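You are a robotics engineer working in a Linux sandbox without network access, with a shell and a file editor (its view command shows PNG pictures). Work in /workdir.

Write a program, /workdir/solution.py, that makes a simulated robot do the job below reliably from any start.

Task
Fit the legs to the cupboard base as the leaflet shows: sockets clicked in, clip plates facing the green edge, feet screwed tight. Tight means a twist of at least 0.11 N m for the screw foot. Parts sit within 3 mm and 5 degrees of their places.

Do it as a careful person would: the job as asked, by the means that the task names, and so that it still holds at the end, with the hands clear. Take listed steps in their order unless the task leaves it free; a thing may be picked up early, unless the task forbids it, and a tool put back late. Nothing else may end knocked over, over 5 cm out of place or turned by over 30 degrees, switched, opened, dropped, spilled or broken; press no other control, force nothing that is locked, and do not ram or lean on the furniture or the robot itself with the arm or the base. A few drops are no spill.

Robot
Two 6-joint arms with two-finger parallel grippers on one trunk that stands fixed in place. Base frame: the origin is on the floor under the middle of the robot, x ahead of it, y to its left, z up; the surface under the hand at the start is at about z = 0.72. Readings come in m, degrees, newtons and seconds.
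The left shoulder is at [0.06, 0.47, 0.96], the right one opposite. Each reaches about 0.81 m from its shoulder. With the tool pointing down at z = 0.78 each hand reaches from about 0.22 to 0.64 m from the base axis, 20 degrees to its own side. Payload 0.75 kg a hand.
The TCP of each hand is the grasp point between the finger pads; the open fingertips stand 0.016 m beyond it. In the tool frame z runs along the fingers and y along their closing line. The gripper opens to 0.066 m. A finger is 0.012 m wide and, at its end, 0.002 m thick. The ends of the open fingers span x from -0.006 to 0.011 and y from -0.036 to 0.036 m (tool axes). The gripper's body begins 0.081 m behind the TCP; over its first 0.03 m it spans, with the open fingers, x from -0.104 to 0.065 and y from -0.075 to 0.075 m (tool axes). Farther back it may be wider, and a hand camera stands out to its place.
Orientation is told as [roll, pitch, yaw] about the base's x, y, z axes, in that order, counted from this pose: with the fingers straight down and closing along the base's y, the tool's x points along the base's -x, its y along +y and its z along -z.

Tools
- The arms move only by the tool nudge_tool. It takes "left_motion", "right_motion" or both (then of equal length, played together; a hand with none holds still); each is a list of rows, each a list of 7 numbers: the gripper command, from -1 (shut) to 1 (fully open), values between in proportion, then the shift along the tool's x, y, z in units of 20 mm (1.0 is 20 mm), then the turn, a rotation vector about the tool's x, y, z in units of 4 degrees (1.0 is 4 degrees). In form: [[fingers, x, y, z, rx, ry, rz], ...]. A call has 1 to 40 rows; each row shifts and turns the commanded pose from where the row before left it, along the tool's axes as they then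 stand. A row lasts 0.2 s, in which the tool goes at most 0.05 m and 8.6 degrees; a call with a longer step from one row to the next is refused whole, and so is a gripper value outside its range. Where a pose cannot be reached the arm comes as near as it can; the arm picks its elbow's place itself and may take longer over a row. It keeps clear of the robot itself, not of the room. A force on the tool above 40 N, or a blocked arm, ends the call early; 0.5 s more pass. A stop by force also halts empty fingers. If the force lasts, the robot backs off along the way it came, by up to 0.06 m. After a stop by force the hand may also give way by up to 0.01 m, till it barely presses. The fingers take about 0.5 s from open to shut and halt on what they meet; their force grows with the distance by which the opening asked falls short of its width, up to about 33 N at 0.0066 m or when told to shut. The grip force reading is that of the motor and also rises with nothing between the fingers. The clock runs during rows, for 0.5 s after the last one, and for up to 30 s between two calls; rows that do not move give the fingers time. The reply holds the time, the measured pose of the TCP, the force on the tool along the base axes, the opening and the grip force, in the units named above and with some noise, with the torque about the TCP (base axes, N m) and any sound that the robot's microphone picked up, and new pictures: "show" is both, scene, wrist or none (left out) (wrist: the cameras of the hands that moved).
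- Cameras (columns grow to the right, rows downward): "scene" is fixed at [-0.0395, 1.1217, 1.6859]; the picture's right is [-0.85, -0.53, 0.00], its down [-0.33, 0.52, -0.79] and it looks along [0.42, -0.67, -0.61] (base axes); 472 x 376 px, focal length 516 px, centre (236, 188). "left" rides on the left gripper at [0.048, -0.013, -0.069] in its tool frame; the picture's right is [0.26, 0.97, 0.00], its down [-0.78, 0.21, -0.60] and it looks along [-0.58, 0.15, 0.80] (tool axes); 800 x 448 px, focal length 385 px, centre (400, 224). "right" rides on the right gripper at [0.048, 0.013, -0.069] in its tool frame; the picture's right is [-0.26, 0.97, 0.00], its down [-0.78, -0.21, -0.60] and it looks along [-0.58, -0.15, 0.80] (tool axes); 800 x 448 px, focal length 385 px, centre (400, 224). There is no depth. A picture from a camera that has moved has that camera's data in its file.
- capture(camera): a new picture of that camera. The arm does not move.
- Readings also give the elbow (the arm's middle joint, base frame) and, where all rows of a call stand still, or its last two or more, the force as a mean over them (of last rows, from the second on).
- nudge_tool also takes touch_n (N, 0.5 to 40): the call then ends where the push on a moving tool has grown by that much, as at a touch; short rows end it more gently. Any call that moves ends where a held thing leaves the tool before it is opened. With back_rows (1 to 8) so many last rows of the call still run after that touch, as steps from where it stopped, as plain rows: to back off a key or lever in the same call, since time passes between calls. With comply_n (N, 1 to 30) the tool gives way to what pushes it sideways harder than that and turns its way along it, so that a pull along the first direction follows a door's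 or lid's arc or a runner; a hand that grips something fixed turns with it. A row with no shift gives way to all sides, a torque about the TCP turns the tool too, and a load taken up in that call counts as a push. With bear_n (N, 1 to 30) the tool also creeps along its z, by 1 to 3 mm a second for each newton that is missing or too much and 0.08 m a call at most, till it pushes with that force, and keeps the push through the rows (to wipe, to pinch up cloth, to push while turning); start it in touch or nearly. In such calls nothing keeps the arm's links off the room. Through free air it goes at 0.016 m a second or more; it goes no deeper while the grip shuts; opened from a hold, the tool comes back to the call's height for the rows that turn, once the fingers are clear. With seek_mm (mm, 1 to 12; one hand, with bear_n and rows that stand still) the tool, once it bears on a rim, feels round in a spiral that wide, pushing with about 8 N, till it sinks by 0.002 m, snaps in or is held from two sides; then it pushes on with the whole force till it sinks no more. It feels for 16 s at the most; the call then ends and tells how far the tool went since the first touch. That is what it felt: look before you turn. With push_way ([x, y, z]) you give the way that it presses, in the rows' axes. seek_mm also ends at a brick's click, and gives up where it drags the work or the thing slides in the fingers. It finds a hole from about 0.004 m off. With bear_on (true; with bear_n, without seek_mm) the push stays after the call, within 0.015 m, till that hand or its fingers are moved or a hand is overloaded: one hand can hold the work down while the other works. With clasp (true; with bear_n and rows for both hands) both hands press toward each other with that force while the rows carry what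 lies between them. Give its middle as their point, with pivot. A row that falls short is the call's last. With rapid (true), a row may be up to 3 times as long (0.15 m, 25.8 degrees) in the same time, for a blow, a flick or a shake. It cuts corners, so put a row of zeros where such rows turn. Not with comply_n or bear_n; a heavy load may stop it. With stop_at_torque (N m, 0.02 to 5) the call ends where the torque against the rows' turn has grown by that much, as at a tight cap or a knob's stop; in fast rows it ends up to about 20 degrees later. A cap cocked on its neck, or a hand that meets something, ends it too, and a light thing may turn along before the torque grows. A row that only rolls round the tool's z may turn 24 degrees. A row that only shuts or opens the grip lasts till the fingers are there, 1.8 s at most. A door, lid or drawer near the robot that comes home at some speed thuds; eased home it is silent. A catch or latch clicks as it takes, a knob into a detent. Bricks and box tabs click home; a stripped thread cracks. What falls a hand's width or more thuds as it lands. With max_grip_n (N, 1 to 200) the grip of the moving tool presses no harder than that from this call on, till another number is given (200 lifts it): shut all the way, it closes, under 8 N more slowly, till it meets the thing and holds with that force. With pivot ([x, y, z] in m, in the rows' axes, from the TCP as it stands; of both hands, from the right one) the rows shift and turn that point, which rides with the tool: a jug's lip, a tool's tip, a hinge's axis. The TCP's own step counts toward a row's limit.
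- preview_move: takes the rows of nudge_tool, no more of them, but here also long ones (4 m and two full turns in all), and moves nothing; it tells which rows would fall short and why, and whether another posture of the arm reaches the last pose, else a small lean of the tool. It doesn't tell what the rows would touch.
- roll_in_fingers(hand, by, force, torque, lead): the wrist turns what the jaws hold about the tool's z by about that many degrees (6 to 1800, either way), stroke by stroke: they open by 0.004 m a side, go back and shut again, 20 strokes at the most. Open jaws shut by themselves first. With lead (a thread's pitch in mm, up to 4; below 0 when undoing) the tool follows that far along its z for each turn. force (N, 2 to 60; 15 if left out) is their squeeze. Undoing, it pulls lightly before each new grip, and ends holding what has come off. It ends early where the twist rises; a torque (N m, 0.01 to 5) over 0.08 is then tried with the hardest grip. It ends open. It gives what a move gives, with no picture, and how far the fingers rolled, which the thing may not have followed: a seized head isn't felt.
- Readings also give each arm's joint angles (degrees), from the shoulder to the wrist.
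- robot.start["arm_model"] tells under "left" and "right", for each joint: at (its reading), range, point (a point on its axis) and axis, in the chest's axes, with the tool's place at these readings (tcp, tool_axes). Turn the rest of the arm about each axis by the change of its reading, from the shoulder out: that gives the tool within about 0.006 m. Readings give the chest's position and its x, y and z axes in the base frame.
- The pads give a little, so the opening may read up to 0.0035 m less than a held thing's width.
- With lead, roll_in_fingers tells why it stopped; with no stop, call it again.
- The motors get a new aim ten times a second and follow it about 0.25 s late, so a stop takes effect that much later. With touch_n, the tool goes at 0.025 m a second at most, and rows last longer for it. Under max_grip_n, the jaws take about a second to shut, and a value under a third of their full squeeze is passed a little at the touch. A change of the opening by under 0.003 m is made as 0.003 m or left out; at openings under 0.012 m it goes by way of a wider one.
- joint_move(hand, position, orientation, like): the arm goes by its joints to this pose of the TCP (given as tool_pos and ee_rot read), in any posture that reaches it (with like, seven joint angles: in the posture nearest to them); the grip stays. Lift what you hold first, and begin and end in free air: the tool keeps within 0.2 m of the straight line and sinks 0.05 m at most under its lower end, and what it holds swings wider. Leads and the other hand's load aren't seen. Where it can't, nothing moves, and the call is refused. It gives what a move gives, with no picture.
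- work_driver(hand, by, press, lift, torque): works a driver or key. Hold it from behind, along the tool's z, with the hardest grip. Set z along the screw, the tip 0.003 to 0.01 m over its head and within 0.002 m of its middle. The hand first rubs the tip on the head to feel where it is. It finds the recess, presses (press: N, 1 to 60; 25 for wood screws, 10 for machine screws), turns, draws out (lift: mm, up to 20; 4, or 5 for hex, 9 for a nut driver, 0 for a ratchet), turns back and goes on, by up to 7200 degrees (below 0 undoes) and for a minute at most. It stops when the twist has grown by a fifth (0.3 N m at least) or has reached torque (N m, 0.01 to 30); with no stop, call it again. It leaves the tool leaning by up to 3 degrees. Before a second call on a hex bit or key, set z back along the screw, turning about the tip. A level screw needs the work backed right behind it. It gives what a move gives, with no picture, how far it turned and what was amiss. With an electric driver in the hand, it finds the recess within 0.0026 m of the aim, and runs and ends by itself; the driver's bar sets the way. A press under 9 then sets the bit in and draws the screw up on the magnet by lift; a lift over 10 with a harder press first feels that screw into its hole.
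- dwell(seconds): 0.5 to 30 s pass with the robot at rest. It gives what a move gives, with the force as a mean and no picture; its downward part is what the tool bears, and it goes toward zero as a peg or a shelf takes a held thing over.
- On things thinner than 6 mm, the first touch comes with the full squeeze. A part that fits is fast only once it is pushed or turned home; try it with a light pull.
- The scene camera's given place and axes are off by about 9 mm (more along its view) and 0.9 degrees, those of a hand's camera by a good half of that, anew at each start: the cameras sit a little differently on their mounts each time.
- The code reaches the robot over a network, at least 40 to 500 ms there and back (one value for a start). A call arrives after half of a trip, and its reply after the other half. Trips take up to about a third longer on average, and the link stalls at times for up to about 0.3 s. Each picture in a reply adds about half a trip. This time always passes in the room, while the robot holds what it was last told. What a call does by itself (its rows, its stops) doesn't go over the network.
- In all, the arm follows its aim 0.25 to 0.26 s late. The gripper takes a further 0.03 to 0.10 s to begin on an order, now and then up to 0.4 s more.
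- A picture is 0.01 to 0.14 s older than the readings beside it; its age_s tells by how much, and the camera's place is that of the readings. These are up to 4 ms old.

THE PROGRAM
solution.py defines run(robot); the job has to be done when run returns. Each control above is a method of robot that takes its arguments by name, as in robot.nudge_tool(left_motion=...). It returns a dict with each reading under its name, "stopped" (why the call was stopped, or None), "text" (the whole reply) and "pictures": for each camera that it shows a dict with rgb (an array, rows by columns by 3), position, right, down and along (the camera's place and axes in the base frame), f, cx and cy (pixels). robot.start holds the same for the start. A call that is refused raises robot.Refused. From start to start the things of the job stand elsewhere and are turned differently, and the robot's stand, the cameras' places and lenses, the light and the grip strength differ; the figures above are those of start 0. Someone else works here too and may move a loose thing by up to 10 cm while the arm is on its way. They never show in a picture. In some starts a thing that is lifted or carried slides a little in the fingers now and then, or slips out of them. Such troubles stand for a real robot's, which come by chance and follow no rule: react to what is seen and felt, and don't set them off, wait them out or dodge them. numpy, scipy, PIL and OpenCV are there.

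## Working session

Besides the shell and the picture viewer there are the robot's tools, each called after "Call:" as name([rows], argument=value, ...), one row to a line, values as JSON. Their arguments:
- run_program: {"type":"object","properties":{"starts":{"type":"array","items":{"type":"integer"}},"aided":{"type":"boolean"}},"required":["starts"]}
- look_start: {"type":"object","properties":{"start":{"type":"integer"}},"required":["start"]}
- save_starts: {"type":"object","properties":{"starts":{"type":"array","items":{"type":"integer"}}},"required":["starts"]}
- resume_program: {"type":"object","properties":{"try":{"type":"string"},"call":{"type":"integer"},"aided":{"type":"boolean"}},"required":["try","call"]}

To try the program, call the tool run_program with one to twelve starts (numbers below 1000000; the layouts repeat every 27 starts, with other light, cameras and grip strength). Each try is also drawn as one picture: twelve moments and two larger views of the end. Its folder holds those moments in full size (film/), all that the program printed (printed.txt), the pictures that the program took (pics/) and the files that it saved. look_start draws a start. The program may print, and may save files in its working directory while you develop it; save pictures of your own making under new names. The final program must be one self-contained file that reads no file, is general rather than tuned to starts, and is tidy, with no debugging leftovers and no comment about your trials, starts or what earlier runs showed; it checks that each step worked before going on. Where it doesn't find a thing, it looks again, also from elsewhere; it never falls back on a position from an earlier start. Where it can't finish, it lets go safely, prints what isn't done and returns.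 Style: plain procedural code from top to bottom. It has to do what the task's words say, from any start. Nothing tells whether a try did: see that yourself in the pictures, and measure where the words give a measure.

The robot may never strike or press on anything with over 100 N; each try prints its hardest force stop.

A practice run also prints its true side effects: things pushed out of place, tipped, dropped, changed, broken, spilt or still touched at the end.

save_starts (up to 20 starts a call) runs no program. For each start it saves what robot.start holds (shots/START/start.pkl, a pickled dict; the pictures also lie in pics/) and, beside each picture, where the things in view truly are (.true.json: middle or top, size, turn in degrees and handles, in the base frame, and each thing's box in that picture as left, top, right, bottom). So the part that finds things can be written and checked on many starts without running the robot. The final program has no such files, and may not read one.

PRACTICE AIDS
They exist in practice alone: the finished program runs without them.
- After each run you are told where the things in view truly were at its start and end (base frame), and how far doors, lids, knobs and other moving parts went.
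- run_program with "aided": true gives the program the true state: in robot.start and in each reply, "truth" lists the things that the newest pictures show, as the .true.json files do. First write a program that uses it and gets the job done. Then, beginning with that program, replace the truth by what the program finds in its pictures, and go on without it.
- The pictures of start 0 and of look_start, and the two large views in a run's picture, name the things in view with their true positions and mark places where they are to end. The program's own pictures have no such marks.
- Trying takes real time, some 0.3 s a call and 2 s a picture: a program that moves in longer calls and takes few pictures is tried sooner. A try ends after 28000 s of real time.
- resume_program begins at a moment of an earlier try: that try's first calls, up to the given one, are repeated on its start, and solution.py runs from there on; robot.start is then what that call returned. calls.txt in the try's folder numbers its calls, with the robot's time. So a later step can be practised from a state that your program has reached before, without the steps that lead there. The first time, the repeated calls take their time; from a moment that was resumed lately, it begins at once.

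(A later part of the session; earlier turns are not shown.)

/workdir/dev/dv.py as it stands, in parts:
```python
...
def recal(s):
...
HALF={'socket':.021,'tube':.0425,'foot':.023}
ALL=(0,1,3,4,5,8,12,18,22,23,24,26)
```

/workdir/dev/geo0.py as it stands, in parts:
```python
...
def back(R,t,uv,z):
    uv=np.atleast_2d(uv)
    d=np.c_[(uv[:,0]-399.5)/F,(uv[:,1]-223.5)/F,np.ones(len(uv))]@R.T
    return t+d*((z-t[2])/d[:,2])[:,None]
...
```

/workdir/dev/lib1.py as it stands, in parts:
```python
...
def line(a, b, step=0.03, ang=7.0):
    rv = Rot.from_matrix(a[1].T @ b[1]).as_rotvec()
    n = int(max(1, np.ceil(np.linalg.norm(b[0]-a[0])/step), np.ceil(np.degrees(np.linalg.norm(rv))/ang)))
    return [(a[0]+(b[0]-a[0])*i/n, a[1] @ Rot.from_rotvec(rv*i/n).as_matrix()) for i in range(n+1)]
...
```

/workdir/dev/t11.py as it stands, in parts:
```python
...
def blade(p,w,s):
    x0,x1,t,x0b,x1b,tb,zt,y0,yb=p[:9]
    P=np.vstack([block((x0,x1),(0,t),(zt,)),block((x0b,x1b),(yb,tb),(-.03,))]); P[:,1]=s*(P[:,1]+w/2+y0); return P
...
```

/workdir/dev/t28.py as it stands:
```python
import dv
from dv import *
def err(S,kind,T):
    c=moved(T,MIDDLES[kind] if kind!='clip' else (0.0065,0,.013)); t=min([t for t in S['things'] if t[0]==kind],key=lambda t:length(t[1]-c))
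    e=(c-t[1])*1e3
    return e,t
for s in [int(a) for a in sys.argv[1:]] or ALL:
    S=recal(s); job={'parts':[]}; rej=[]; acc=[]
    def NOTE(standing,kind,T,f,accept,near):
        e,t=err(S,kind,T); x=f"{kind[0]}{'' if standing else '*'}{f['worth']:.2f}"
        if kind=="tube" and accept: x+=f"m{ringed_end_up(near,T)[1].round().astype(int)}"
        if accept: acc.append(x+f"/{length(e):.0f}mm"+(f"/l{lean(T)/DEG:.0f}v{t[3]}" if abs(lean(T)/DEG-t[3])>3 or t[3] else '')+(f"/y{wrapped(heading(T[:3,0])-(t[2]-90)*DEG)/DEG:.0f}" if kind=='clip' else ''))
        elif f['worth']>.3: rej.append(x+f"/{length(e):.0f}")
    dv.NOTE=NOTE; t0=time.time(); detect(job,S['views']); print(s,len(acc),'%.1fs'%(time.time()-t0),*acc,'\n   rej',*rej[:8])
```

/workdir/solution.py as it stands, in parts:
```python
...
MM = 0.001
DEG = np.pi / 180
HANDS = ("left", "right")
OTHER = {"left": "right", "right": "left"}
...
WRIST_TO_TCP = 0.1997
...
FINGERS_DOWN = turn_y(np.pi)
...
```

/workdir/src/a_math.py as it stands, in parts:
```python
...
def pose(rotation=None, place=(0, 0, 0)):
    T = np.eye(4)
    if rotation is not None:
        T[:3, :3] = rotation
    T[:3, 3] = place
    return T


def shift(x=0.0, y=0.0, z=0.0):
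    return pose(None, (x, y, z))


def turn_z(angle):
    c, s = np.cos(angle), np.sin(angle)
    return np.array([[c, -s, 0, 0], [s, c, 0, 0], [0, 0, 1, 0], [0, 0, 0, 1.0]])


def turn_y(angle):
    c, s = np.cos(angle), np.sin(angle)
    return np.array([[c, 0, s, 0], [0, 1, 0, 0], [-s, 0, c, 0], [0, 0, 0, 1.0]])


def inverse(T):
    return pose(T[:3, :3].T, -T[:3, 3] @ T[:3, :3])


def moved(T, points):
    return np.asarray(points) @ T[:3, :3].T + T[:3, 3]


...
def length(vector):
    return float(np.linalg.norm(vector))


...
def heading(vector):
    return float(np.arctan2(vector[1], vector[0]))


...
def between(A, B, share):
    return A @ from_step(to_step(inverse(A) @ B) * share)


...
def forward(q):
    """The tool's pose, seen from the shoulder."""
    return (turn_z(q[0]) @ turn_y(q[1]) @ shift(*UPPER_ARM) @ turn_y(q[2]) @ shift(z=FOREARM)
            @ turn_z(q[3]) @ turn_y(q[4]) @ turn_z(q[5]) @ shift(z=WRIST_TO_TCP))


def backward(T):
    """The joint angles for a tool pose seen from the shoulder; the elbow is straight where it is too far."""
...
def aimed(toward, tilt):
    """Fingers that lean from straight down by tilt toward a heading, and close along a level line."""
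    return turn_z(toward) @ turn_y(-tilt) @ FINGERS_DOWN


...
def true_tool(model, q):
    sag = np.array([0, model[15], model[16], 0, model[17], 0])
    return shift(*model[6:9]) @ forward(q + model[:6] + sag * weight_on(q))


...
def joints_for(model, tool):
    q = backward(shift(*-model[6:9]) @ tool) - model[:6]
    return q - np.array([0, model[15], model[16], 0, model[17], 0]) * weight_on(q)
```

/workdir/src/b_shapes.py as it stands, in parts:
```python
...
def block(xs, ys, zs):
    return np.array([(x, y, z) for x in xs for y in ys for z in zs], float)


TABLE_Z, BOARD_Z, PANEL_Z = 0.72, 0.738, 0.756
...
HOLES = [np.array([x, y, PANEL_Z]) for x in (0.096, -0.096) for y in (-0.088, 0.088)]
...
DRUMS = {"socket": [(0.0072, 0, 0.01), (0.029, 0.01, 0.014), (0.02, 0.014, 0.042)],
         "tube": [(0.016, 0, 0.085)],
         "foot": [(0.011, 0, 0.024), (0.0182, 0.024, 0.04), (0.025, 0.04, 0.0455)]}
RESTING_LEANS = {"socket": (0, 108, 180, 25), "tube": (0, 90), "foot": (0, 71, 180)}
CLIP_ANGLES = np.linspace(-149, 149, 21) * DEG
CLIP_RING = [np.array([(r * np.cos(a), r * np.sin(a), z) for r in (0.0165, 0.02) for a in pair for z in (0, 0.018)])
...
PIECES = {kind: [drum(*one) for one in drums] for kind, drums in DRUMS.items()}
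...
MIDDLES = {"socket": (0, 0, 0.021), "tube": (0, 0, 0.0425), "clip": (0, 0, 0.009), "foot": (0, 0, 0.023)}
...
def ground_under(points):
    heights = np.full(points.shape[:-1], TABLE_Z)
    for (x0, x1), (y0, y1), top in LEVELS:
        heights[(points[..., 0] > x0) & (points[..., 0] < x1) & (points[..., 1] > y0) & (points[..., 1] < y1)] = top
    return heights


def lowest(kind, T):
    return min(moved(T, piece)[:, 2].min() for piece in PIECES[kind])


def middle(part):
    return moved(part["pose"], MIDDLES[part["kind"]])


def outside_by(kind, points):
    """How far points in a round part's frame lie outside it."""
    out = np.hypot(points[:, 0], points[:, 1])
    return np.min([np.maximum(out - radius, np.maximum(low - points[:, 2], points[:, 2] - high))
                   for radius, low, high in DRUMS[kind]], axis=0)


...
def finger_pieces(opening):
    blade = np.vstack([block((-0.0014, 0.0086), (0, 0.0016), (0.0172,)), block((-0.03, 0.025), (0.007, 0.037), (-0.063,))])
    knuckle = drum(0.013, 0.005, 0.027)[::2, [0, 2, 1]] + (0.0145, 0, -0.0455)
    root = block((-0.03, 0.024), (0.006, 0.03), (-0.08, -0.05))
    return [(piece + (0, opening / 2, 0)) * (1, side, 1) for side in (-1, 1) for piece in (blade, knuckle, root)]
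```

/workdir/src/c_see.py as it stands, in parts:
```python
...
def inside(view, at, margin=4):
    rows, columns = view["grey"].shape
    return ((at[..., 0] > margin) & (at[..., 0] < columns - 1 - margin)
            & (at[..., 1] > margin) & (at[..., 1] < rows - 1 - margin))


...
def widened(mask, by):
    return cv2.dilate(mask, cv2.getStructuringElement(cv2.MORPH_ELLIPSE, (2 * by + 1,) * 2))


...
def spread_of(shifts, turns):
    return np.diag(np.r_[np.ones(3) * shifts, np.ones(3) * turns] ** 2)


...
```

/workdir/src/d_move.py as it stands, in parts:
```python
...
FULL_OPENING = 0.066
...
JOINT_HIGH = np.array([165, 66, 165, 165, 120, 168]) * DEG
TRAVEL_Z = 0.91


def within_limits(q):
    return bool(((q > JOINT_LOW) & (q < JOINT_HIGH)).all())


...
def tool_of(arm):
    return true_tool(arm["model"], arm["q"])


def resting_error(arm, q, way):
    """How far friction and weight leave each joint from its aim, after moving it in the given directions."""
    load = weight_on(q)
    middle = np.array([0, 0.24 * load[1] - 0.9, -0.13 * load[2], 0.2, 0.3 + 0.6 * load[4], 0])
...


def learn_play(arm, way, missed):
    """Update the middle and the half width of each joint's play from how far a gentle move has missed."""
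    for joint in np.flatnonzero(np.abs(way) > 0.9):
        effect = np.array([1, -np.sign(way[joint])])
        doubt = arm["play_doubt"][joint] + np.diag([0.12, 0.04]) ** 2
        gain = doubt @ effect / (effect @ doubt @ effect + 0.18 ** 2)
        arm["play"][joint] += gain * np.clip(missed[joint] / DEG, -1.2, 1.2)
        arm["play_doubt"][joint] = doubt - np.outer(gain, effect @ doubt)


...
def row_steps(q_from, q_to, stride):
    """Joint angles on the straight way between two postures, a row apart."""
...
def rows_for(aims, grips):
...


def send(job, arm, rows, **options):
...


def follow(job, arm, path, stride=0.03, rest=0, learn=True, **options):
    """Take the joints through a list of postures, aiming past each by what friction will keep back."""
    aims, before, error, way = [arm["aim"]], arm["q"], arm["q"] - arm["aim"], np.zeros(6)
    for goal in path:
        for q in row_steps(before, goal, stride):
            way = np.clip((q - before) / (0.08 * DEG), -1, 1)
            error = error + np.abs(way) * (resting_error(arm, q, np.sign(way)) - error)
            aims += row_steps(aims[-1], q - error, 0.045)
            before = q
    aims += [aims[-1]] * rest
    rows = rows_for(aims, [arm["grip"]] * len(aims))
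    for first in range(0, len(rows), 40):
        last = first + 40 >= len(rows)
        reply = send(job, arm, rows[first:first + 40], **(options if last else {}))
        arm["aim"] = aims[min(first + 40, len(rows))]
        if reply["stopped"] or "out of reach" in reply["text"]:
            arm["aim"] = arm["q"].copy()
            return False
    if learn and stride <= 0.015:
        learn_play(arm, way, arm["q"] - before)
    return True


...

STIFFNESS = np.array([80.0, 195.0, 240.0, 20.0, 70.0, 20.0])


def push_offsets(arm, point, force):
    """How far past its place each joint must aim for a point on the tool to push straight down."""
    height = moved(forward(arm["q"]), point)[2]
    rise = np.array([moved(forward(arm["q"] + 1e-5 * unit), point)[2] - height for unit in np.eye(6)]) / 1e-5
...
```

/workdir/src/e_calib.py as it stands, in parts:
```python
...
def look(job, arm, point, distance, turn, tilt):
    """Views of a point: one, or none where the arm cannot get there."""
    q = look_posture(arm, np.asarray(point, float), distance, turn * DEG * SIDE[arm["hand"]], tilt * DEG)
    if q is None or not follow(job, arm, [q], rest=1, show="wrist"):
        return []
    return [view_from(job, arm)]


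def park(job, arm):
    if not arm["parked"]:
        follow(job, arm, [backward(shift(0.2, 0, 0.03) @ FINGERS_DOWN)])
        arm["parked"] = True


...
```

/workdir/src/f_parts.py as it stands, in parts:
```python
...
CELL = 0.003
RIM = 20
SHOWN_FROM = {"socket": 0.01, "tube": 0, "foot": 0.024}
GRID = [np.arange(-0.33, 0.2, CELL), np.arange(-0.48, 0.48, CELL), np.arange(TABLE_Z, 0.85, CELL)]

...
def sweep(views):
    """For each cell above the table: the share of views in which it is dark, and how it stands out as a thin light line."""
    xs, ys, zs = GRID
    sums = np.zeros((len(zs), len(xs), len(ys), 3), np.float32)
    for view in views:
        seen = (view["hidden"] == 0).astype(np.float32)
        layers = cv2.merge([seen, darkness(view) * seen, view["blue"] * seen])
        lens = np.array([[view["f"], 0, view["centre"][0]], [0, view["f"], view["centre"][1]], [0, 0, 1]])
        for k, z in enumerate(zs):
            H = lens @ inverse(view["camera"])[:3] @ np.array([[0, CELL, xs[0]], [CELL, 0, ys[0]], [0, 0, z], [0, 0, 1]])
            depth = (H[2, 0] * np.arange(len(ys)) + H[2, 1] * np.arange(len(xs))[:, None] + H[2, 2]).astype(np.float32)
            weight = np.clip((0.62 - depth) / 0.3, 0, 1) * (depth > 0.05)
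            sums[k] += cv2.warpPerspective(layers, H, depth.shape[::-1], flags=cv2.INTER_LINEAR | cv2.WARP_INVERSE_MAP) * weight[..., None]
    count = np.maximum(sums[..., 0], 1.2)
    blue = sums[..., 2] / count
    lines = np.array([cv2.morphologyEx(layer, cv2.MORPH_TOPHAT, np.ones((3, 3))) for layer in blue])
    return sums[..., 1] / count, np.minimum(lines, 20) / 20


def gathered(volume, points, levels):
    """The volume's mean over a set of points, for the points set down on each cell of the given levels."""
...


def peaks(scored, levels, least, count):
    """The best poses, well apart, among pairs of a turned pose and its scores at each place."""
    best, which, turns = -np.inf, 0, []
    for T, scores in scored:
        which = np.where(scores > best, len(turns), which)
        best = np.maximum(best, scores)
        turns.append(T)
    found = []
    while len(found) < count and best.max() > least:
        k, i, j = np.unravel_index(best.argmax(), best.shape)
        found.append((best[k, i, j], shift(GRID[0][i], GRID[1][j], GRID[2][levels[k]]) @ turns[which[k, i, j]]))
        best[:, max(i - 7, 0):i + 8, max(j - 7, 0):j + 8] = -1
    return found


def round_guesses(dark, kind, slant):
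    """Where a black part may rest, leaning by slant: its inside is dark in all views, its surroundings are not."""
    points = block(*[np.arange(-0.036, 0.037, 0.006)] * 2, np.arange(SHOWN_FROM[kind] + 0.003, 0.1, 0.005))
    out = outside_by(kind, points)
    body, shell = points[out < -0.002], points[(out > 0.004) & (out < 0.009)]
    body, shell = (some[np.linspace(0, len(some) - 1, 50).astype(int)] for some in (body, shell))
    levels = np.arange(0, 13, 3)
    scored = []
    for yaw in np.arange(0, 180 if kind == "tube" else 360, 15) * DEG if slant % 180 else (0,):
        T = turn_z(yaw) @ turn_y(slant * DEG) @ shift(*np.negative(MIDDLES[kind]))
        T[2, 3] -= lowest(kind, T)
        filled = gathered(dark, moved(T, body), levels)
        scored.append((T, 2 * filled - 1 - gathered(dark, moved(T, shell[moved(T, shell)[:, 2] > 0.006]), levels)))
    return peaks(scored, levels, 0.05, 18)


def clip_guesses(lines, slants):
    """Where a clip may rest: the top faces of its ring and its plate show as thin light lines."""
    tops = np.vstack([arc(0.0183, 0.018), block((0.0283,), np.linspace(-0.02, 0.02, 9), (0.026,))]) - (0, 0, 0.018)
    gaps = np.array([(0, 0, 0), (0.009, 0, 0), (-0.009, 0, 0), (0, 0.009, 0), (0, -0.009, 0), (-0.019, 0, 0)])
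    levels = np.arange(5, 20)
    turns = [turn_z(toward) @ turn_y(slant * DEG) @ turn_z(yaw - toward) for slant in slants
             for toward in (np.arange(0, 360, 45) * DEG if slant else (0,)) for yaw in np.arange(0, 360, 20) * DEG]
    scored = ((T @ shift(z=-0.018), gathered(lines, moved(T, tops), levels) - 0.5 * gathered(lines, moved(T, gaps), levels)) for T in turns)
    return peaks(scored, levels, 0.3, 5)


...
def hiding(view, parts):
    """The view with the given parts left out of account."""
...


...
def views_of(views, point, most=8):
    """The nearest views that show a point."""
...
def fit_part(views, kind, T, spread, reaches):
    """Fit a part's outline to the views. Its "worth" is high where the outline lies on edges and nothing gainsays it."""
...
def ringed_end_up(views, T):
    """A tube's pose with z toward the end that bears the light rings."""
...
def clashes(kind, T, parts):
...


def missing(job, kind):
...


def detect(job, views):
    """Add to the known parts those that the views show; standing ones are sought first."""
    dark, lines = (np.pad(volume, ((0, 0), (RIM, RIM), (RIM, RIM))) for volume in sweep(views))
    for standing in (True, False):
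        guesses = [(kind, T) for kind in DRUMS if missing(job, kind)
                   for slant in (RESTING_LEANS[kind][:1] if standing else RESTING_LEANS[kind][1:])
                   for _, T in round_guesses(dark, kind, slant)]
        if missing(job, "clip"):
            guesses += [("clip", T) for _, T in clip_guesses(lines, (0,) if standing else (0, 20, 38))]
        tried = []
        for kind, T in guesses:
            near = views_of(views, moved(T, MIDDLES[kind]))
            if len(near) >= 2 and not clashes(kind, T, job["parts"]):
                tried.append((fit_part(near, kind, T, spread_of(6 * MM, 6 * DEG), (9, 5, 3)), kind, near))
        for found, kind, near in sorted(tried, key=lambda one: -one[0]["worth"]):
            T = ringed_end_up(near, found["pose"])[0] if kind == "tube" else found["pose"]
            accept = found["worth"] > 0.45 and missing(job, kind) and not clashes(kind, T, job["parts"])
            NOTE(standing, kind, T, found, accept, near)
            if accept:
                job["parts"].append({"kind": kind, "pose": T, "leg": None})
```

```bash
cd /workdir && python - <<'E'
s=open('src/f_parts.py').read()
s=s.replace('''    return sums[..., 1] / count, np.minimum(lines, 20) / 20
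''','''    ground = np.round((ground_under(block(xs, ys, (0,))) - TABLE_Z) / CELL).astype(int).reshape(len(xs), len(ys))
    dark = np.take_along_axis(sums[..., 1] / count, np.minimum(np.arange(32)[:, None, None] + ground, len(zs) - 1), axis=0)
    return [np.pad(volume, ((0, 0), (RIM, RIM), (RIM, RIM))) for volume in (dark, np.minimum(lines, 20) / 20)]
''').replace('"""For each cell above the table: the share of views in which it is dark, and how it stands out as a thin light line."""','''"""Two volumes: the share of views in which a cell is dark, by its height over the ground under it,
    and how a cell stands out as a thin light line, by its height over the table."""''')
a=s.index('def round_guesses'); b=s.index('def clip_guesses')
s=s[:a]+'''def round_guesses(dark, kind, slant, sunk):
    """Where a black part may rest, leaning by slant: its inside is dark in all views, its surroundings are not."""
    points = block(*[np.arange(-0.036, 0.037, 0.006)] * 2, np.arange(sunk + 0.003, 0.1, 0.005))
    out = outside_by(kind, points)
    body, shell = points[out < -0.002], points[(out > 0.004) & (out < 0.009)]
    body, shell = (some[np.linspace(0, len(some) - 1, 50).astype(int)] for some in (body, shell))
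    level, scored = np.zeros(1, int), []
    for yaw in np.arange(0, 180 if kind == "tube" else 360, 15) * DEG if slant % 180 else (0,):
        T = turn_z(yaw) @ turn_y(slant * DEG) @ shift(*np.negative(MIDDLES[kind]))
        T[2, 3] -= lowest(kind, T) + sunk
        around = moved(T, shell)
        scored.append((T, 2 * gathered(dark, moved(T, body), level) - 1 - gathered(dark, around[around[:, 2] > 0.006], level)))
    return [shift(z=ground_under(moved(T, MIDDLES[kind])) - TABLE_Z) @ T for T in peaks(scored, level, 0.05, 18)]


'''+s[b:]
s=s.replace('found.append((best[k, i, j], shift(GRID[0][i], GRID[1][j], GRID[2][levels[k]]) @ turns[which[k, i, j]]))','found.append(shift(GRID[0][i], GRID[1][j], GRID[2][levels[k]]) @ turns[which[k, i, j]])')
s=s.replace('SHOWN_FROM = {"socket": 0.01, "tube": 0, "foot": 0.024}\n','')
a=s.index('def detect')
s=s[:a]+'''def detect(job, views):
    """Add to the known parts those that the views show; standing ones are sought first."""
    dark, lines = sweep(views)
    for rests, slants, spread, least in ((STANDING, (0,), spread_of((6 * MM, 6 * MM, 2 * MM), (1 * DEG, 1 * DEG, 8 * DEG)), 0.72),
                                         (STANDING + FALLEN, (0, 20, 38), spread_of(6 * MM, 8 * DEG), 0.45)):
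        guesses = []
        if any(missing(job, kind) for kind in DRUMS):
            guesses += [(rest[0], T) for rest in rests for T in round_guesses(dark, *rest)]
        if missing(job, "clip"):
            guesses += [("clip", T) for slant in slants for T in clip_guesses(lines, slant)]
        tried = []
        for kind, T in guesses:
            near = views_of(views, moved(T, MIDDLES[kind]))
            if len(near) >= 2 and not clashes(kind, T, job["parts"]):
                near = [hiding(view, job["parts"]) for view in near]
                found = fit_part(near, kind, T, spread, (9, 5, 3))
                if found["worth"] > 0.3:
                    tried.append((fit_part(near, kind, found["pose"], spread, (5, 3, 3)), kind, near))
        taken = list(job["parts"])
        for found, kind, near in sorted(tried, key=lambda one: -one[0]["worth"]):
            T = ringed_end_up(near, found["pose"])[0] if kind == "tube" else found["pose"]
            accept = found["worth"] > least and not clashes(kind, T, taken)
            NOTE(least > .5, kind, T, found, accept and missing(job, kind), near)
            if accept:
                taken.append({"kind": kind, "pose": T, "leg": None})
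                job["parts"] += taken[-1:] if missing(job, kind) else []
'''
s=s.replace('def clip_guesses(lines, slants):','def clip_guesses(lines, slant):').replace(''' @ turn_z(yaw - toward) for slant in slants
''',''' @ turn_z(yaw - toward)
''').replace('0.3, 5)','0.3, 4)')
open('src/f_parts.py','w').write(s)
s=open('src/b_shapes.py').read()
s=s.replace('''RESTING_LEANS = {"socket": (0, 108, 180, 25), "tube": (0, 90), "foot": (0, 71, 180)}
''','''# The ways in which the round parts can rest: leaning by so many degrees, and sunk so deep into a hole.
STANDING = [("socket", 0, 0.01), ("socket", 0, 0), ("tube", 0, 0), ("foot", 0, 0.024), ("foot", 0, 0)]
FALLEN = [("socket", 25, 0), ("socket", 108, 0), ("socket", 180, 0), ("tube", 90, 0), ("foot", 71, 0), ("foot", 180, 0)]
''')
open('src/b_shapes.py','w').write(s)
E
cd dev; sed -i 's/if kind=="tube" and accept: x+=.*/pass/' t28.py; python t28.py | sed -E 's/ +/ /g; s/0\.([0-9])/\1/g; s/mm//g; s/ [sf][89][0-9]\/[012]//g'
```

```text
0 14 5.4s c92/1/y-0 c92/0/y-0 t89/1 t86/1 t77/0 t*91/0 
 rej t70/1 s49/494
1 14 5.9s c92/1/y-0 c90/0/y0 t87/0 t87/1 t84/1 t*72/1/l90v90 
 rej s53/493 c40/404 s*38/298
3 14 5.8s c85/1/y0 c83/0/y-0 s79/0 f77/1 t74/1 t73/1 t*73/0 t*73/1 
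 rej s78/0 t71/0 t69/1
4 14 6.0s c95/1/y0 c90/1/y1 t83/1 t79/1 s78/0 t77/1 t*60/1/l91v90 
 rej s75/0 s57/493
5 14 5.8s c92/2/y0 c88/0/y-0 t74/1 t73/1 t*80/1 t*64/1 
 rej s78/1 t68/1 t63/1
8 14 4.5s c94/0/y-0 c87/1/y-0 t81/1 t79/2 s77/0 t76/0 t74/1 
 rej s77/0 s52/493
12 14 6.5s c87/1/y0 c84/1/y0 t76/0 t74/0 t73/1 t*54/4/l97v90 
 rej s79/1 s42/494
18 14 8.2s c82/1/y-0 t81/0 t77/0 f76/2 t76/1 c*78/2/l31v30/y-0 t*76/1 
 rej t67/1 s56/493 c42/13 c*77/2
22 14 8.5s c86/0/y0 t80/1 t77/1 s76/1 t74/1 c*79/1/l38v39/y-1 s*79/3/l5v0 t*61/1 
 rej s74/1 s70/1 s67/1 t64/1 s61/493 c49/9
23 14 6.0s c88/1/y-1 c87/1/y1 t84/1 t84/0 t75/1 t*73/1/l90v90 
 rej s56/492
24 14 9.8s c85/0/y-0 t75/1 t75/0 t*81/0 t*71/1 c*70/1/l41v42/y1 
 rej s78/1 t72/0 t72/0 s65/490
26 14 9.5s t85/1 t81/0 t76/0 c*84/1/l33v35/y0 t*81/0 c*80/1/l29v29/y-5 
 rej s79/1 t71/0 c46/2 s45/493
```

```bash
cd /workdir && python - <<'E'
s=open('src/d_move.py').read()
a=s.index('def follow(')
s=s[:a]+'''def drive(job, arm, aims, **options):
    """Send the motors through a list of aims; False if they were stopped on the way."""
    aims = [arm["aim"]] + aims
    rows = rows_for(aims, [arm["grip"]] * len(aims))
    for first in range(0, len(rows), 40):
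        reply = send(job, arm, rows[first:first + 40], **(options if first + 40 >= len(rows) else {}))
        arm["aim"] = aims[min(first + 40, len(rows))]
        if reply["stopped"] or "out of reach" in reply["text"]:
            arm["aim"] = arm["q"].copy()
            return False
    return True


def push_offsets(q, point, force):
    """How far past its place each joint must aim for a point on the tool to push straight down."""
    height = moved(forward(q), point)[2]
    rise = np.array([moved(forward(q + 1e-5 * unit), point)[2] - height for unit in np.eye(6)]) / 1e-5
    return -force * rise / STIFFNESS


def aims_along(arm, path, stride, aim, error, force=0.0):
    """Aims that take the joints through a list of postures, each past its place by what friction will keep back."""
    aims, before, way = [aim], arm["q"], np.zeros(6)
    for goal in path:
        for q in row_steps(before, goal, stride):
            way = np.clip((q - before) / (0.08 * DEG), -1, 1)
            error = error + np.abs(way) * (resting_error(arm, q, np.sign(way)) - error)
            aims += row_steps(aims[-1], q - error + (push_offsets(q, PAD, force) if force else 0), 0.045)
            before = q
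    return aims[1:], way


def follow(job, arm, path, stride=0.03, learn=False, **options):
    """Take the joints through a list of postures. A gentle move in free air may be used to learn their play."""
    aims, way = aims_along(arm, path, stride, arm["aim"], arm["q"] - arm["aim"])
    if not drive(job, arm, aims + aims[-1:] * ("show" in options), **options):
        return False
    if learn:
        learn_play(arm, way, arm["q"] - path[-1])
    return True


def in_reach(arm, tool):
    """The posture for a tool pose, drawn in toward the shoulder where that is too far out."""
    wrist = moved(tool, (0, 0, -WRIST_TO_TCP)) - arm["model"][6:9]
    over = max(0.0, 1 - np.sqrt(LONGEST_REACH ** 2 - wrist[2] ** 2) / length(wrist[:2]))
    return joints_for(arm["model"], shift(*(-over * wrist[:2])) @ tool)


def straight(arm, tool, start=None):
    """Postures that take the tool along a straight line."""
    start = tool_of(arm) if start is None else start
    count = 1 + int(length(tool[:3, 3] - start[:3, 3]) / 0.02)
    return [in_reach(arm, between(start, tool, (i + 1) / count)) for i in range(count)]


def set_fingers(job, arm, opening, **options):
    arm["grip"] = float(np.clip(2 * opening / FULL_OPENING - 1, -1, 1))
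    return drive(job, arm, [arm["aim"]], **options)


def settle(job, arm, tool, point=PAD, within=1.0 * MM, tries=4):
    """In free air, correct the joints till a point that rides with the tool stands at its place."""
    for left in range(tries, -1, -1):
        miss = moved(tool_of(arm), point) - moved(tool, point)
        if length(miss[:2]) < within and abs(miss[2]) < within + 1.5 * MM:
            return True
        if not left or not follow(job, arm, [in_reach(arm, tool)], stride=0.008, learn=length(miss) < 0.008):
            return False


def pressing_aim(arm, q, point, force):
    """The aim with which a point on the tool presses down: the shoulder gives, the other joints stay put."""
    return q - resting_error(arm, q, SHOULDER_DOWN if force else np.zeros(6)) + push_offsets(q, point, force)


def ease(job, arm):
    """Take the load off the joints without moving them."""
    return drive(job, arm, row_steps(arm["aim"], pressing_aim(arm, arm["q"], PAD, 0), 0.012))
'''
s=s.replace('TRAVEL_Z = 0.91\n','''STIFFNESS = np.array([80.0, 195.0, 240.0, 20.0, 70.0, 20.0])
SHOULDER_DOWN = np.array([0, 1.0, 0, 0, 0, 0])
LONGEST_REACH = 0.6035
TRAVEL_Z = 0.91
PAD = np.array([0.003, 0, 0.007])
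''')
s=s.replace('''arm["play"][joint] += gain * np.clip(missed[joint] / DEG, -1.2, 1.2)''','''arm["play"][joint] = np.clip(arm["play"][joint] + gain * np.clip(missed[joint] / DEG, -1.2, 1.2), -1.5, 1.5)''')
open('src/d_move.py','w').write(s)
s=open('src/e_calib.py').read()
s=s.replace('[q], rest=1, show="wrist")','[q], show="wrist")')
s=s.replace('''    if q is None or not follow(job, arm, [q], show="wrist"):''','''    if q is None or not travel(job, arm, q, show="wrist"):''')
s=s.replace('''        follow(job, arm, [backward(shift(0.2, 0, 0.03) @ FINGERS_DOWN)])
''','''        travel(job, arm, backward(shift(0.2, 0, 0.03) @ FINGERS_DOWN))
''')
open('src/e_calib.py','w').write(s)
E
cat > src/g_plan.py <<'E'


# ---------------------------------------------------------------- choosing grasps and ways

# For each kind: the height on its axis at which it is gripped, its width there, and the opening that goes round it.
GRIPS = {"socket": (0.034, 0.04, 0.06), "tube": (0.062, 0.032, 0.052), "clip": (0.014, 0.04, 0.06), "foot": (0.04, 0.05, 0.066)}
BACK_OFF = 0.06
MAP_CELL, MAP_CORNER, MAP_SIZE = 0.002, np.array([-0.6, -0.8]), (480, 800)
MARGINS = ((0.01, 0.0), (0.006, 0.7), (0.004, 2.0), (0.0, 8.0))
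RELAY_SPOTS = [(-0.03, 0), (-0.09, 0), (0.02, 0), (-0.04, 0.05), (-0.04, -0.05), (-0.215, 0), (-0.215, 0.08), (-0.215, -0.08),
               (-0.215, 0.16), (-0.215, -0.16), (-0.08, 0.21), (-0.08, -0.21)]


def spaced(low, high):
    return np.linspace(low, high, int(np.ceil((high - low) / 0.012)) + 1)


def shell_points(xs, ys, zs):
    points = block(spaced(*xs), spaced(*ys), spaced(*zs))
    return points[((points == points.min(axis=0)) | (points == points.max(axis=0))).any(axis=1)]


BODY_POINTS = np.vstack([shell_points((-0.036, 0.036), (-0.078, 0.078), (-0.12, -0.078)),
                         shell_points((-0.106, 0.067), (-0.036, 0.036), (-0.14, -0.078)),
                         shell_points((0.032, 0.068), (-0.034, 0.034), (-0.08, -0.06)),
                         shell_points((-0.04, 0.04), (-0.04, 0.04), (-0.23, -0.14))])


def hand_points(opening):
    pieces = finger_pieces(opening)
    blades = [piece[:4] + share * (piece[4:] - piece[:4]) for piece in pieces[::3] for share in np.linspace(0, 1, 14)]
    return np.vstack([BODY_POINTS, *pieces, *blades, *[(blade[:2] + blade[2:]) / 2 for blade in blades]])


def terrain(job, without=None):
    """Maps of how high things stand, widened by several margins. Behind the board and at the robot it keeps well clear."""
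    if "bare" not in job:
        points = block(*[MAP_CORNER[i] + MAP_CELL * np.arange(MAP_SIZE[i]) for i in (0, 1)], (0,)).reshape(*MAP_SIZE, 3)
        x, y = points[..., 0], points[..., 1]
        job["bare"] = np.max([ground_under(points), np.minimum(TABLE_Z + 2.2 * (x - 0.165), 0.98),
                              0.79 * ((x > 0.04) & (y < -0.385)), 0.85 * (x < job["left"]["model"][6] + 0.14)], axis=0).astype(np.float32)
    heights = job["bare"].copy()
    pieces = [moved(part["pose"], piece) for part in job["parts"] if part is not without for piece in PIECES[part["kind"]]]
    for piece in sorted(pieces, key=lambda points: points[:, 2].max()):
        cells = np.round((piece[:, :2] - MAP_CORNER) / MAP_CELL).astype(np.int32)
        cv2.fillConvexPoly(heights, cv2.convexHull(cells[:, ::-1].copy()), float(piece[:, 2].max()))
    return [widened(heights, round(margin / MAP_CELL)) + margin / 4 for margin, _ in MARGINS]


def heights_at(heights, points):
    i, j = np.clip(np.round((points[:, :2] - MAP_CORNER) / MAP_CELL).astype(int), 0, np.array(MAP_SIZE) - 1).T
    return heights[i, j]


def crowding(maps, points):
    """The cost of how near the points come to things; endless where they are inside."""
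    for heights, (_, cost) in zip(maps, MARGINS):
        if (points[:, 2] > heights_at(heights, points)).all():
            return cost
    return np.inf


def strain(q):
    """The cost of a posture that is twisted, or near a straight elbow or wrist."""
    if not within_limits(q):
        return np.inf
    elbow, roll, wrist, twist = q[2:] / DEG
    return (roll / 60) ** 2 + (twist / 130) ** 2 + (max(0, 40 - elbow) / 14) ** 2 + (max(0, 35 - wrist) / 12) ** 2


def cheapest(arm, maps, points, tools, rise=0.04):
    """Of several tool poses the one that is easiest to reach and roomiest, with its cost."""
    best = (np.inf, None)
    costs = [strain(joints_for(arm["model"], tool)) for tool in tools]
    for index in np.argsort(costs):
        cost, tool = costs[index], tools[index]
        if cost >= best[0]:
            break
        if all(within_limits(joints_for(arm["model"], near)) for near in (shift(z=rise) @ tool, tool @ shift(z=-BACK_OFF))):
            cost += crowding(maps, moved(tool, points))
            best = min(best, (cost, tool), key=lambda pair: pair[0])
    return best


def swept_points(kind):
    """The open hand on its way in along the fingers."""
    points = hand_points(GRIPS[kind][2])
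    return np.vstack([points - (0, 0, back) for back in (0, BACK_OFF / 2, BACK_OFF)])


def grasps(kind):
    """The tool's poses in a part's frame, each with a cost."""
    if kind == "clip":
        choices = [(toward + side, tilt, higher, (side / 20) ** 2 + (tilt / 15) ** 2 + higher * 400) for toward in (0, 180)
                   for side in (-16, 0, 16) for tilt in (-20, -10, 0, 10, 20) for higher in (0, 0.004)]
    else:
        choices = [(0, tilt, 0, (tilt / 40) ** 2) for tilt in np.arange(-140, 141, 5)]
    return [(shift(z=GRIPS[kind][0] + higher) @ aimed(toward * DEG, tilt * DEG) @ shift(*-PAD), cost)
            for toward, tilt, higher, cost in choices]


def spun(kind, T, grasp, step=15):
    """The tool's poses for one grasp on a part; round parts can be gripped from any side that keeps the jaws level."""
    if kind == "clip":
        tools = [T @ grasp]
    else:
        T = T @ turn_z(heading(T[2, :2]) - heading(grasp[:3, 1]) + np.pi / 2)
        tools = [T @ turn_z(spin * DEG) @ grasp for spin in (range(0, 360, step) if abs(T[2, 2]) > 0.97 else (0, 180))]
    return [tool for tool in tools if tool[2, 2] < -0.45]


def options(job, maps, kind, T, keys=None):
    """For each hand and grasp with which a part at T can be taken or put: the cost and the tool's pose."""
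    found, points, choices = {}, swept_points(kind), grasps(kind)
    for hand, index in product(HANDS, range(len(choices))) if keys is None else keys:
        if length(T[:3, 3] - job[hand]["model"][6:9]) < 0.83:
            cost, tool = cheapest(job[hand], maps, points, spun(kind, T, choices[index][0]))
            if cost < np.inf:
                found[hand, index] = (cost + choices[index][1] / 2, tool)
    return found


def best_link(taking, putting):
    """The cheapest hand and grasp that serves at both ends."""
    return min(((taking[key][0] + putting[key][0], key) for key in taking if key in putting), default=(np.inf, None))


def relay_poses(job, kind, slant):
    """Free, level places on which a part can be set down."""
    places = []
    for x, y in RELAY_SPOTS:
        if all(length(middle(part)[:2] - (x, y)) > 0.07 for part in job["parts"]):
            for yaw in range(0, 360, 60) if kind == "clip" or slant else (0,):
                T = turn_z(yaw * DEG) @ turn_y(slant * DEG) @ shift(*np.negative(MIDDLES[kind]))
                places.append(shift(x, y, ground_under(np.array([x, y, 0])) - lowest(kind, T)) @ T)
    return places


def plan_move(job, kind, goal):
    """Which loose part to take and how. Where no single grasp brings one to the goal, "relay" is where to set it down first."""
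    loose = [part for part in job["parts"] if part["kind"] == kind and part["leg"] is None]
    maps = terrain(job)
    putting = options(job, maps, kind, goal)
    plans = []

    def consider(takings, place, ends, extra):
        for part, taking in zip(loose, takings):
            cost, key = best_link(taking, ends)
            if key:
                plans.append({"cost": cost + extra + 3 * part.get("failures", 0) - 3 * part.get("waiting", 0), "part": part,
                              "hand": key[0], "grasp": inverse(part["pose"]) @ taking[key][1], "relay": place})

    consider([options(job, terrain(job, part), kind, part["pose"], putting) for part in loose], None, putting, 0)
    if min((plan["cost"] for plan in plans), default=np.inf) > 9:
        takings = [options(job, terrain(job, part), kind, part["pose"]) for part in loose]
        keys = set(putting).union(*takings)
        for slant in [0] + [rest[1] for rest in FALLEN if rest[0] == kind and 60 < rest[1] < 120]:
            for place in relay_poses(job, kind, slant) if not (slant and plans) else ():
                there = options(job, maps, kind, place, keys)
                consider(takings, place, there, 4 + min(best_link(there, putting)[0], 50))
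    return min(plans, key=lambda plan: plan["cost"], default=None)


def travel(job, arm, q, stride=0.03, **options):
    """Go to a posture by the lowest way that clears everything."""
    other = job[OTHER[arm["hand"]]]
    if job["parts"] is None:
        return follow(job, arm, [q], **options)
    if not other["parked"] and not job.get("parking"):
        job["parking"] = True
        park(job, other)
        job["parking"] = False
    points = hand_points(arm["opening"])
    if arm["held"] is not None:
        points = np.vstack([points, moved(arm["held"], np.vstack(PIECES[arm["kind"]]))])
    heights = terrain(job)[0]
    start, end = tool_of(arm), true_tool(arm["model"], q)
    for z in np.arange(0.8, 1.05, 0.02):
        up, down = (in_reach(arm, shift(z=max(z - T[2, 3], 0)) @ T) for T in (start, end))
        passed = np.vstack([moved(true_tool(arm["model"], up + share * (down - up)), points) for share in np.linspace(0, 1, 25)])
        if (passed[:, 2] > heights_at(heights, passed) + 0.025).all():
            break
    path = [up] * bool(z > start[2, 3]) + [down] * bool(z > end[2, 3])
    return follow(job, arm, path + [q], stride, **options)
E
cd dev; cat > t30.py <<'E'
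import dv
from dv import *
def truth_parts(S):
    parts=[]
    for k,c,y,t in S['things']:
        if k=='clip': T=shift(*c)@turn_y(-t*DEG)@turn_z((y-90)*DEG)@shift(-.0065,0,-.013)
        elif t: T=shift(*c)@turn_y(-np.sign(-y)*t*DEG)@shift(z=-.0425)
        else: T=shift(*c)@shift(z=-HALF[k])
        parts.append(dict(kind=k,pose=T,leg=None))
    return parts
SEAT={'socket':-.01,'tube':.004,'clip':.032,'foot':.066}
for s in [int(a) for a in sys.argv[1:]] or ALL:
    S=recal(s); job={'parts':truth_parts(S),'left':S['left'],'right':S['right']}; t0=time.time(); out=[]
    for kind in ('socket','tube','clip','foot'):
        for leg in (2,3) if kind=='clip' else range(4):
            goal=shift(*HOLES[leg])@shift(z=SEAT[kind])@turn_z(np.pi)
            for n in range(4):
                p=plan_move(job,kind,goal)
                if p is None: out.append(f'{kind[0]}{leg}:NONE'); break
                tool=p['part']['pose']@p['grasp']; q=joints_for(job[p['hand']]['model'],tool)/DEG
                out.append(f"{kind[0]}{leg}{p['hand'][0]} c{p['cost']:.0f} t{np.arccos(-p['grasp'][2,2])/DEG:.0f} q{q[3]:.0f},{q[4]:.0f},{q[5]:.0f}"+(f" >{(p['relay'][:2,3]*1e3).round().astype(int)}" if p['relay'] is not None else ';'))
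                if p['relay'] is None: p['part'].update(pose=goal,leg=leg); break
                p['part'].update(pose=p['relay'],waiting=1)
    print(s,S['yb'],'%.0fs'%(time.time()-t0),*out)
E
python t30.py 0 1 3 4 5 18 23 | sed -E 's/ +/ /g'
```

```text
0 0.11 6s s0l c5 t50 q48,85,-120; s1l c0 t15 q2,54,3; s2l c0 t5 q2,70,-5; s3l c0 t0 q2,60,-5; t0l c3 t45 q30,91,-144; t1l c0 t15 q15,32,-35; t2l c0 t5 q1,37,7; t3l c0 t5 q2,39,3; c2r c3 t10 q-1,65,6; c3r c5 t10 q2,47,-18 >[-215 -80] c3l c-3 t0 q2,56,63; f0r c5 t55 q-84,39,113; f1r c4 t0 q-2,79,1 >[-215 -160] f1l c-3 t20 q4,38,-2; f2r c0 t20 q-0,60,-4; f3r c5 t35 q-5,40,6 >[-215 0] f3l c-3 t0 q2,48,-6;
1 0.01 8s s0l c5 t5 q1,60,2 >[-40 50] s0r c-2 t35 q-7,37,11; s1l c1 t30 q-6,31,11; s2l c0 t25 q2,33,-4; s3l c0 t0 q1,62,-5; t0l c5 t15 q-2,34,8 >[-30 0] t0r c-2 t35 q-3,32,4; t1l c2 t30 q-34,58,121; t2l c1 t25 q-38,39,105; t3l c14 t100 q-10,43,-45 >[-101 173] t3l c1 t45 q-45,69,131; c2r c0 t0 q-1,49,-79; c3r c6 t10 q7,67,44 >[-215 0] c3l c-3 t0 q1,57,-62; f0r c1 t35 q25,33,-42; f1r c5 t0 q-1,67,6 >[-215 -160] f1l c-2 t30 q-6,38,12; f2r c0 t0 q-1,76,14; f3r c1 t30 q13,31,-25;
3 -0.04 5s s0l c5 t15 q-1,53,0 >[-40 50] s0r c-3 t25 q-1,42,2; s1l c3 t45 q50,33,-71; s2l c2 t40 q-47,44,80; s3l c0 t0 q-1,72,-7; t0r c0 t25 q-2,38,6; t1l c2 t40 q29,96,-133; t2l c2 t40 q31,87,-135; t3l c0 t0 q-1,41,7; c2r c1 t0 q1,30,-21; c3r c14 t10 q-2,30,11 >[-215 0] c3l c-3 t0 q-1,73,-60; f0r c0 t25 q-3,37,8; f1r c6 t0 q1,59,-1 >[-215 -80] f1l c-1 t40 q-45,31,66; f2r c0 t0 q1,65,7; f3r c0 t20 q2,40,-4;
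4 -0.09 7s s0l c5 t25 q-5,44,8 >[-40 50] s0r c-3 t20 q1,51,-1; s1l c54 t10 q-2,55,2 >[-215 0] s1r c51 t0 q1,53,-5 >[-90 0] s1r c51 t0 q1,72,-1 >[-215 0] s1r c51 t0 q1,53,-5 >[-90 0] s2r c-3 t0 q1,72,-1; s3l c0 t10 q-0,67,-6; t0r c2 t45 q-16,33,24; t1l c4 t50 q40,95,-129; t2l c6 t60 q-51,89,-42; t3l c13 t90 q-1,52,-64 >[-101 173] t3l c1 t50 q-45,67,-62; c2r c1 t0 q1,36,90; c3r c3 t10 q7,49,-159; f0r c0 t20 q0,50,2; f1r c4 t50 q77,49,-126; f2r c0 t0 q1,69,4; f3r c0 t10 q2,65,-7;
5 -0.09 7s s0l c5 t25 q2,45,10 >[-40 50] s0r c-3 t15 q3,55,-1; s1l c55 t35 q7,36,-1 >[-90 0] s1r c51 t0 q3,67,-1 >[ -80 -210] s1r c51 t0 q3,47,-7 >[-90 0] s1r c51 t0 q3,67,-1 >[ -80 -210] s2r c-3 t0 q3,47,-7; s3l c0 t10 q5,56,4; t0r c1 t15 q-8,31,33; t1r c3 t50 q-47,31,67; t2l c4 t10 q5,42,4 >[-215 0] t2r c-3 t0 q3,52,-5; t3l c0 t10 q3,40,12; c2r c0 t0 q3,63,-4; c3r c1 t10 q9,44,22; f0r c0 t20 q2,45,2; f1r c4 t45 q-62,46,120; f2r c0 t0 q3,64,4; f3r c0 t10 q1,60,10;
18 0.11 11s s0l c54 t0 q-3,66,-3 >[-215 -80] s0l c51 t0 q-3,60,1 >[-215 80] s0l c51 t0 q-3,41,-2 >[-215 -80] s0l c51 t0 q-3,60,1 >[-215 80] s1l c-2 t15 q24,34,-91; s2l c0 t5 q-2,73,-8; s3l c0 t0 q-3,62,6; t0l c3 t45 q26,96,-145; t1l c1 t15 q19,32,-65; t2l c0 t5 q-2,32,-4; t3l c0 t0 q-3,37,1; c2r c3 t10 q6,69,55; c3r c7 t10 q-33,31,-76 >[-215 -80] c3l c-3 t0 q-3,58,60; f0r c6 t55 q-85,37,117; f1r c4 t0 q-3,75,5 >[-215 -160] f1l c-3 t20 q-1,39,-5; f2r c0 t20 q-1,55,-0; f3r c5 t35 q-6,36,10 >[-215 0] f3l c-3 t0 q-3,50,6;
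23 -0.04 5s s0l c5 t15 q1,50,1 >[-40 50] s0r c-2 t30 q-2,42,1; s1l c2 t40 q40,35,-58; s2l c2 t40 q-47,41,84; s3l c0 t0 q0,68,-6; t0r c1 t35 q-5,43,5; t1l c2 t40 q32,90,-131; t2l c2 t35 q31,74,-133; t3r c8 t60 q22,90,-138; c2r c1 t0 q-1,55,-43; c3r c8 t10 q-0,38,-2 >[-215 0] c3l c-3 t0 q0,70,-59; f0r c1 t30 q9,38,-20; f1r c6 t0 q-1,69,-2 >[-215 -80] f1l c-1 t40 q-45,42,80; f2r c0 t0 q-1,76,7; f3r c0 t25 q1,41,-5;
```

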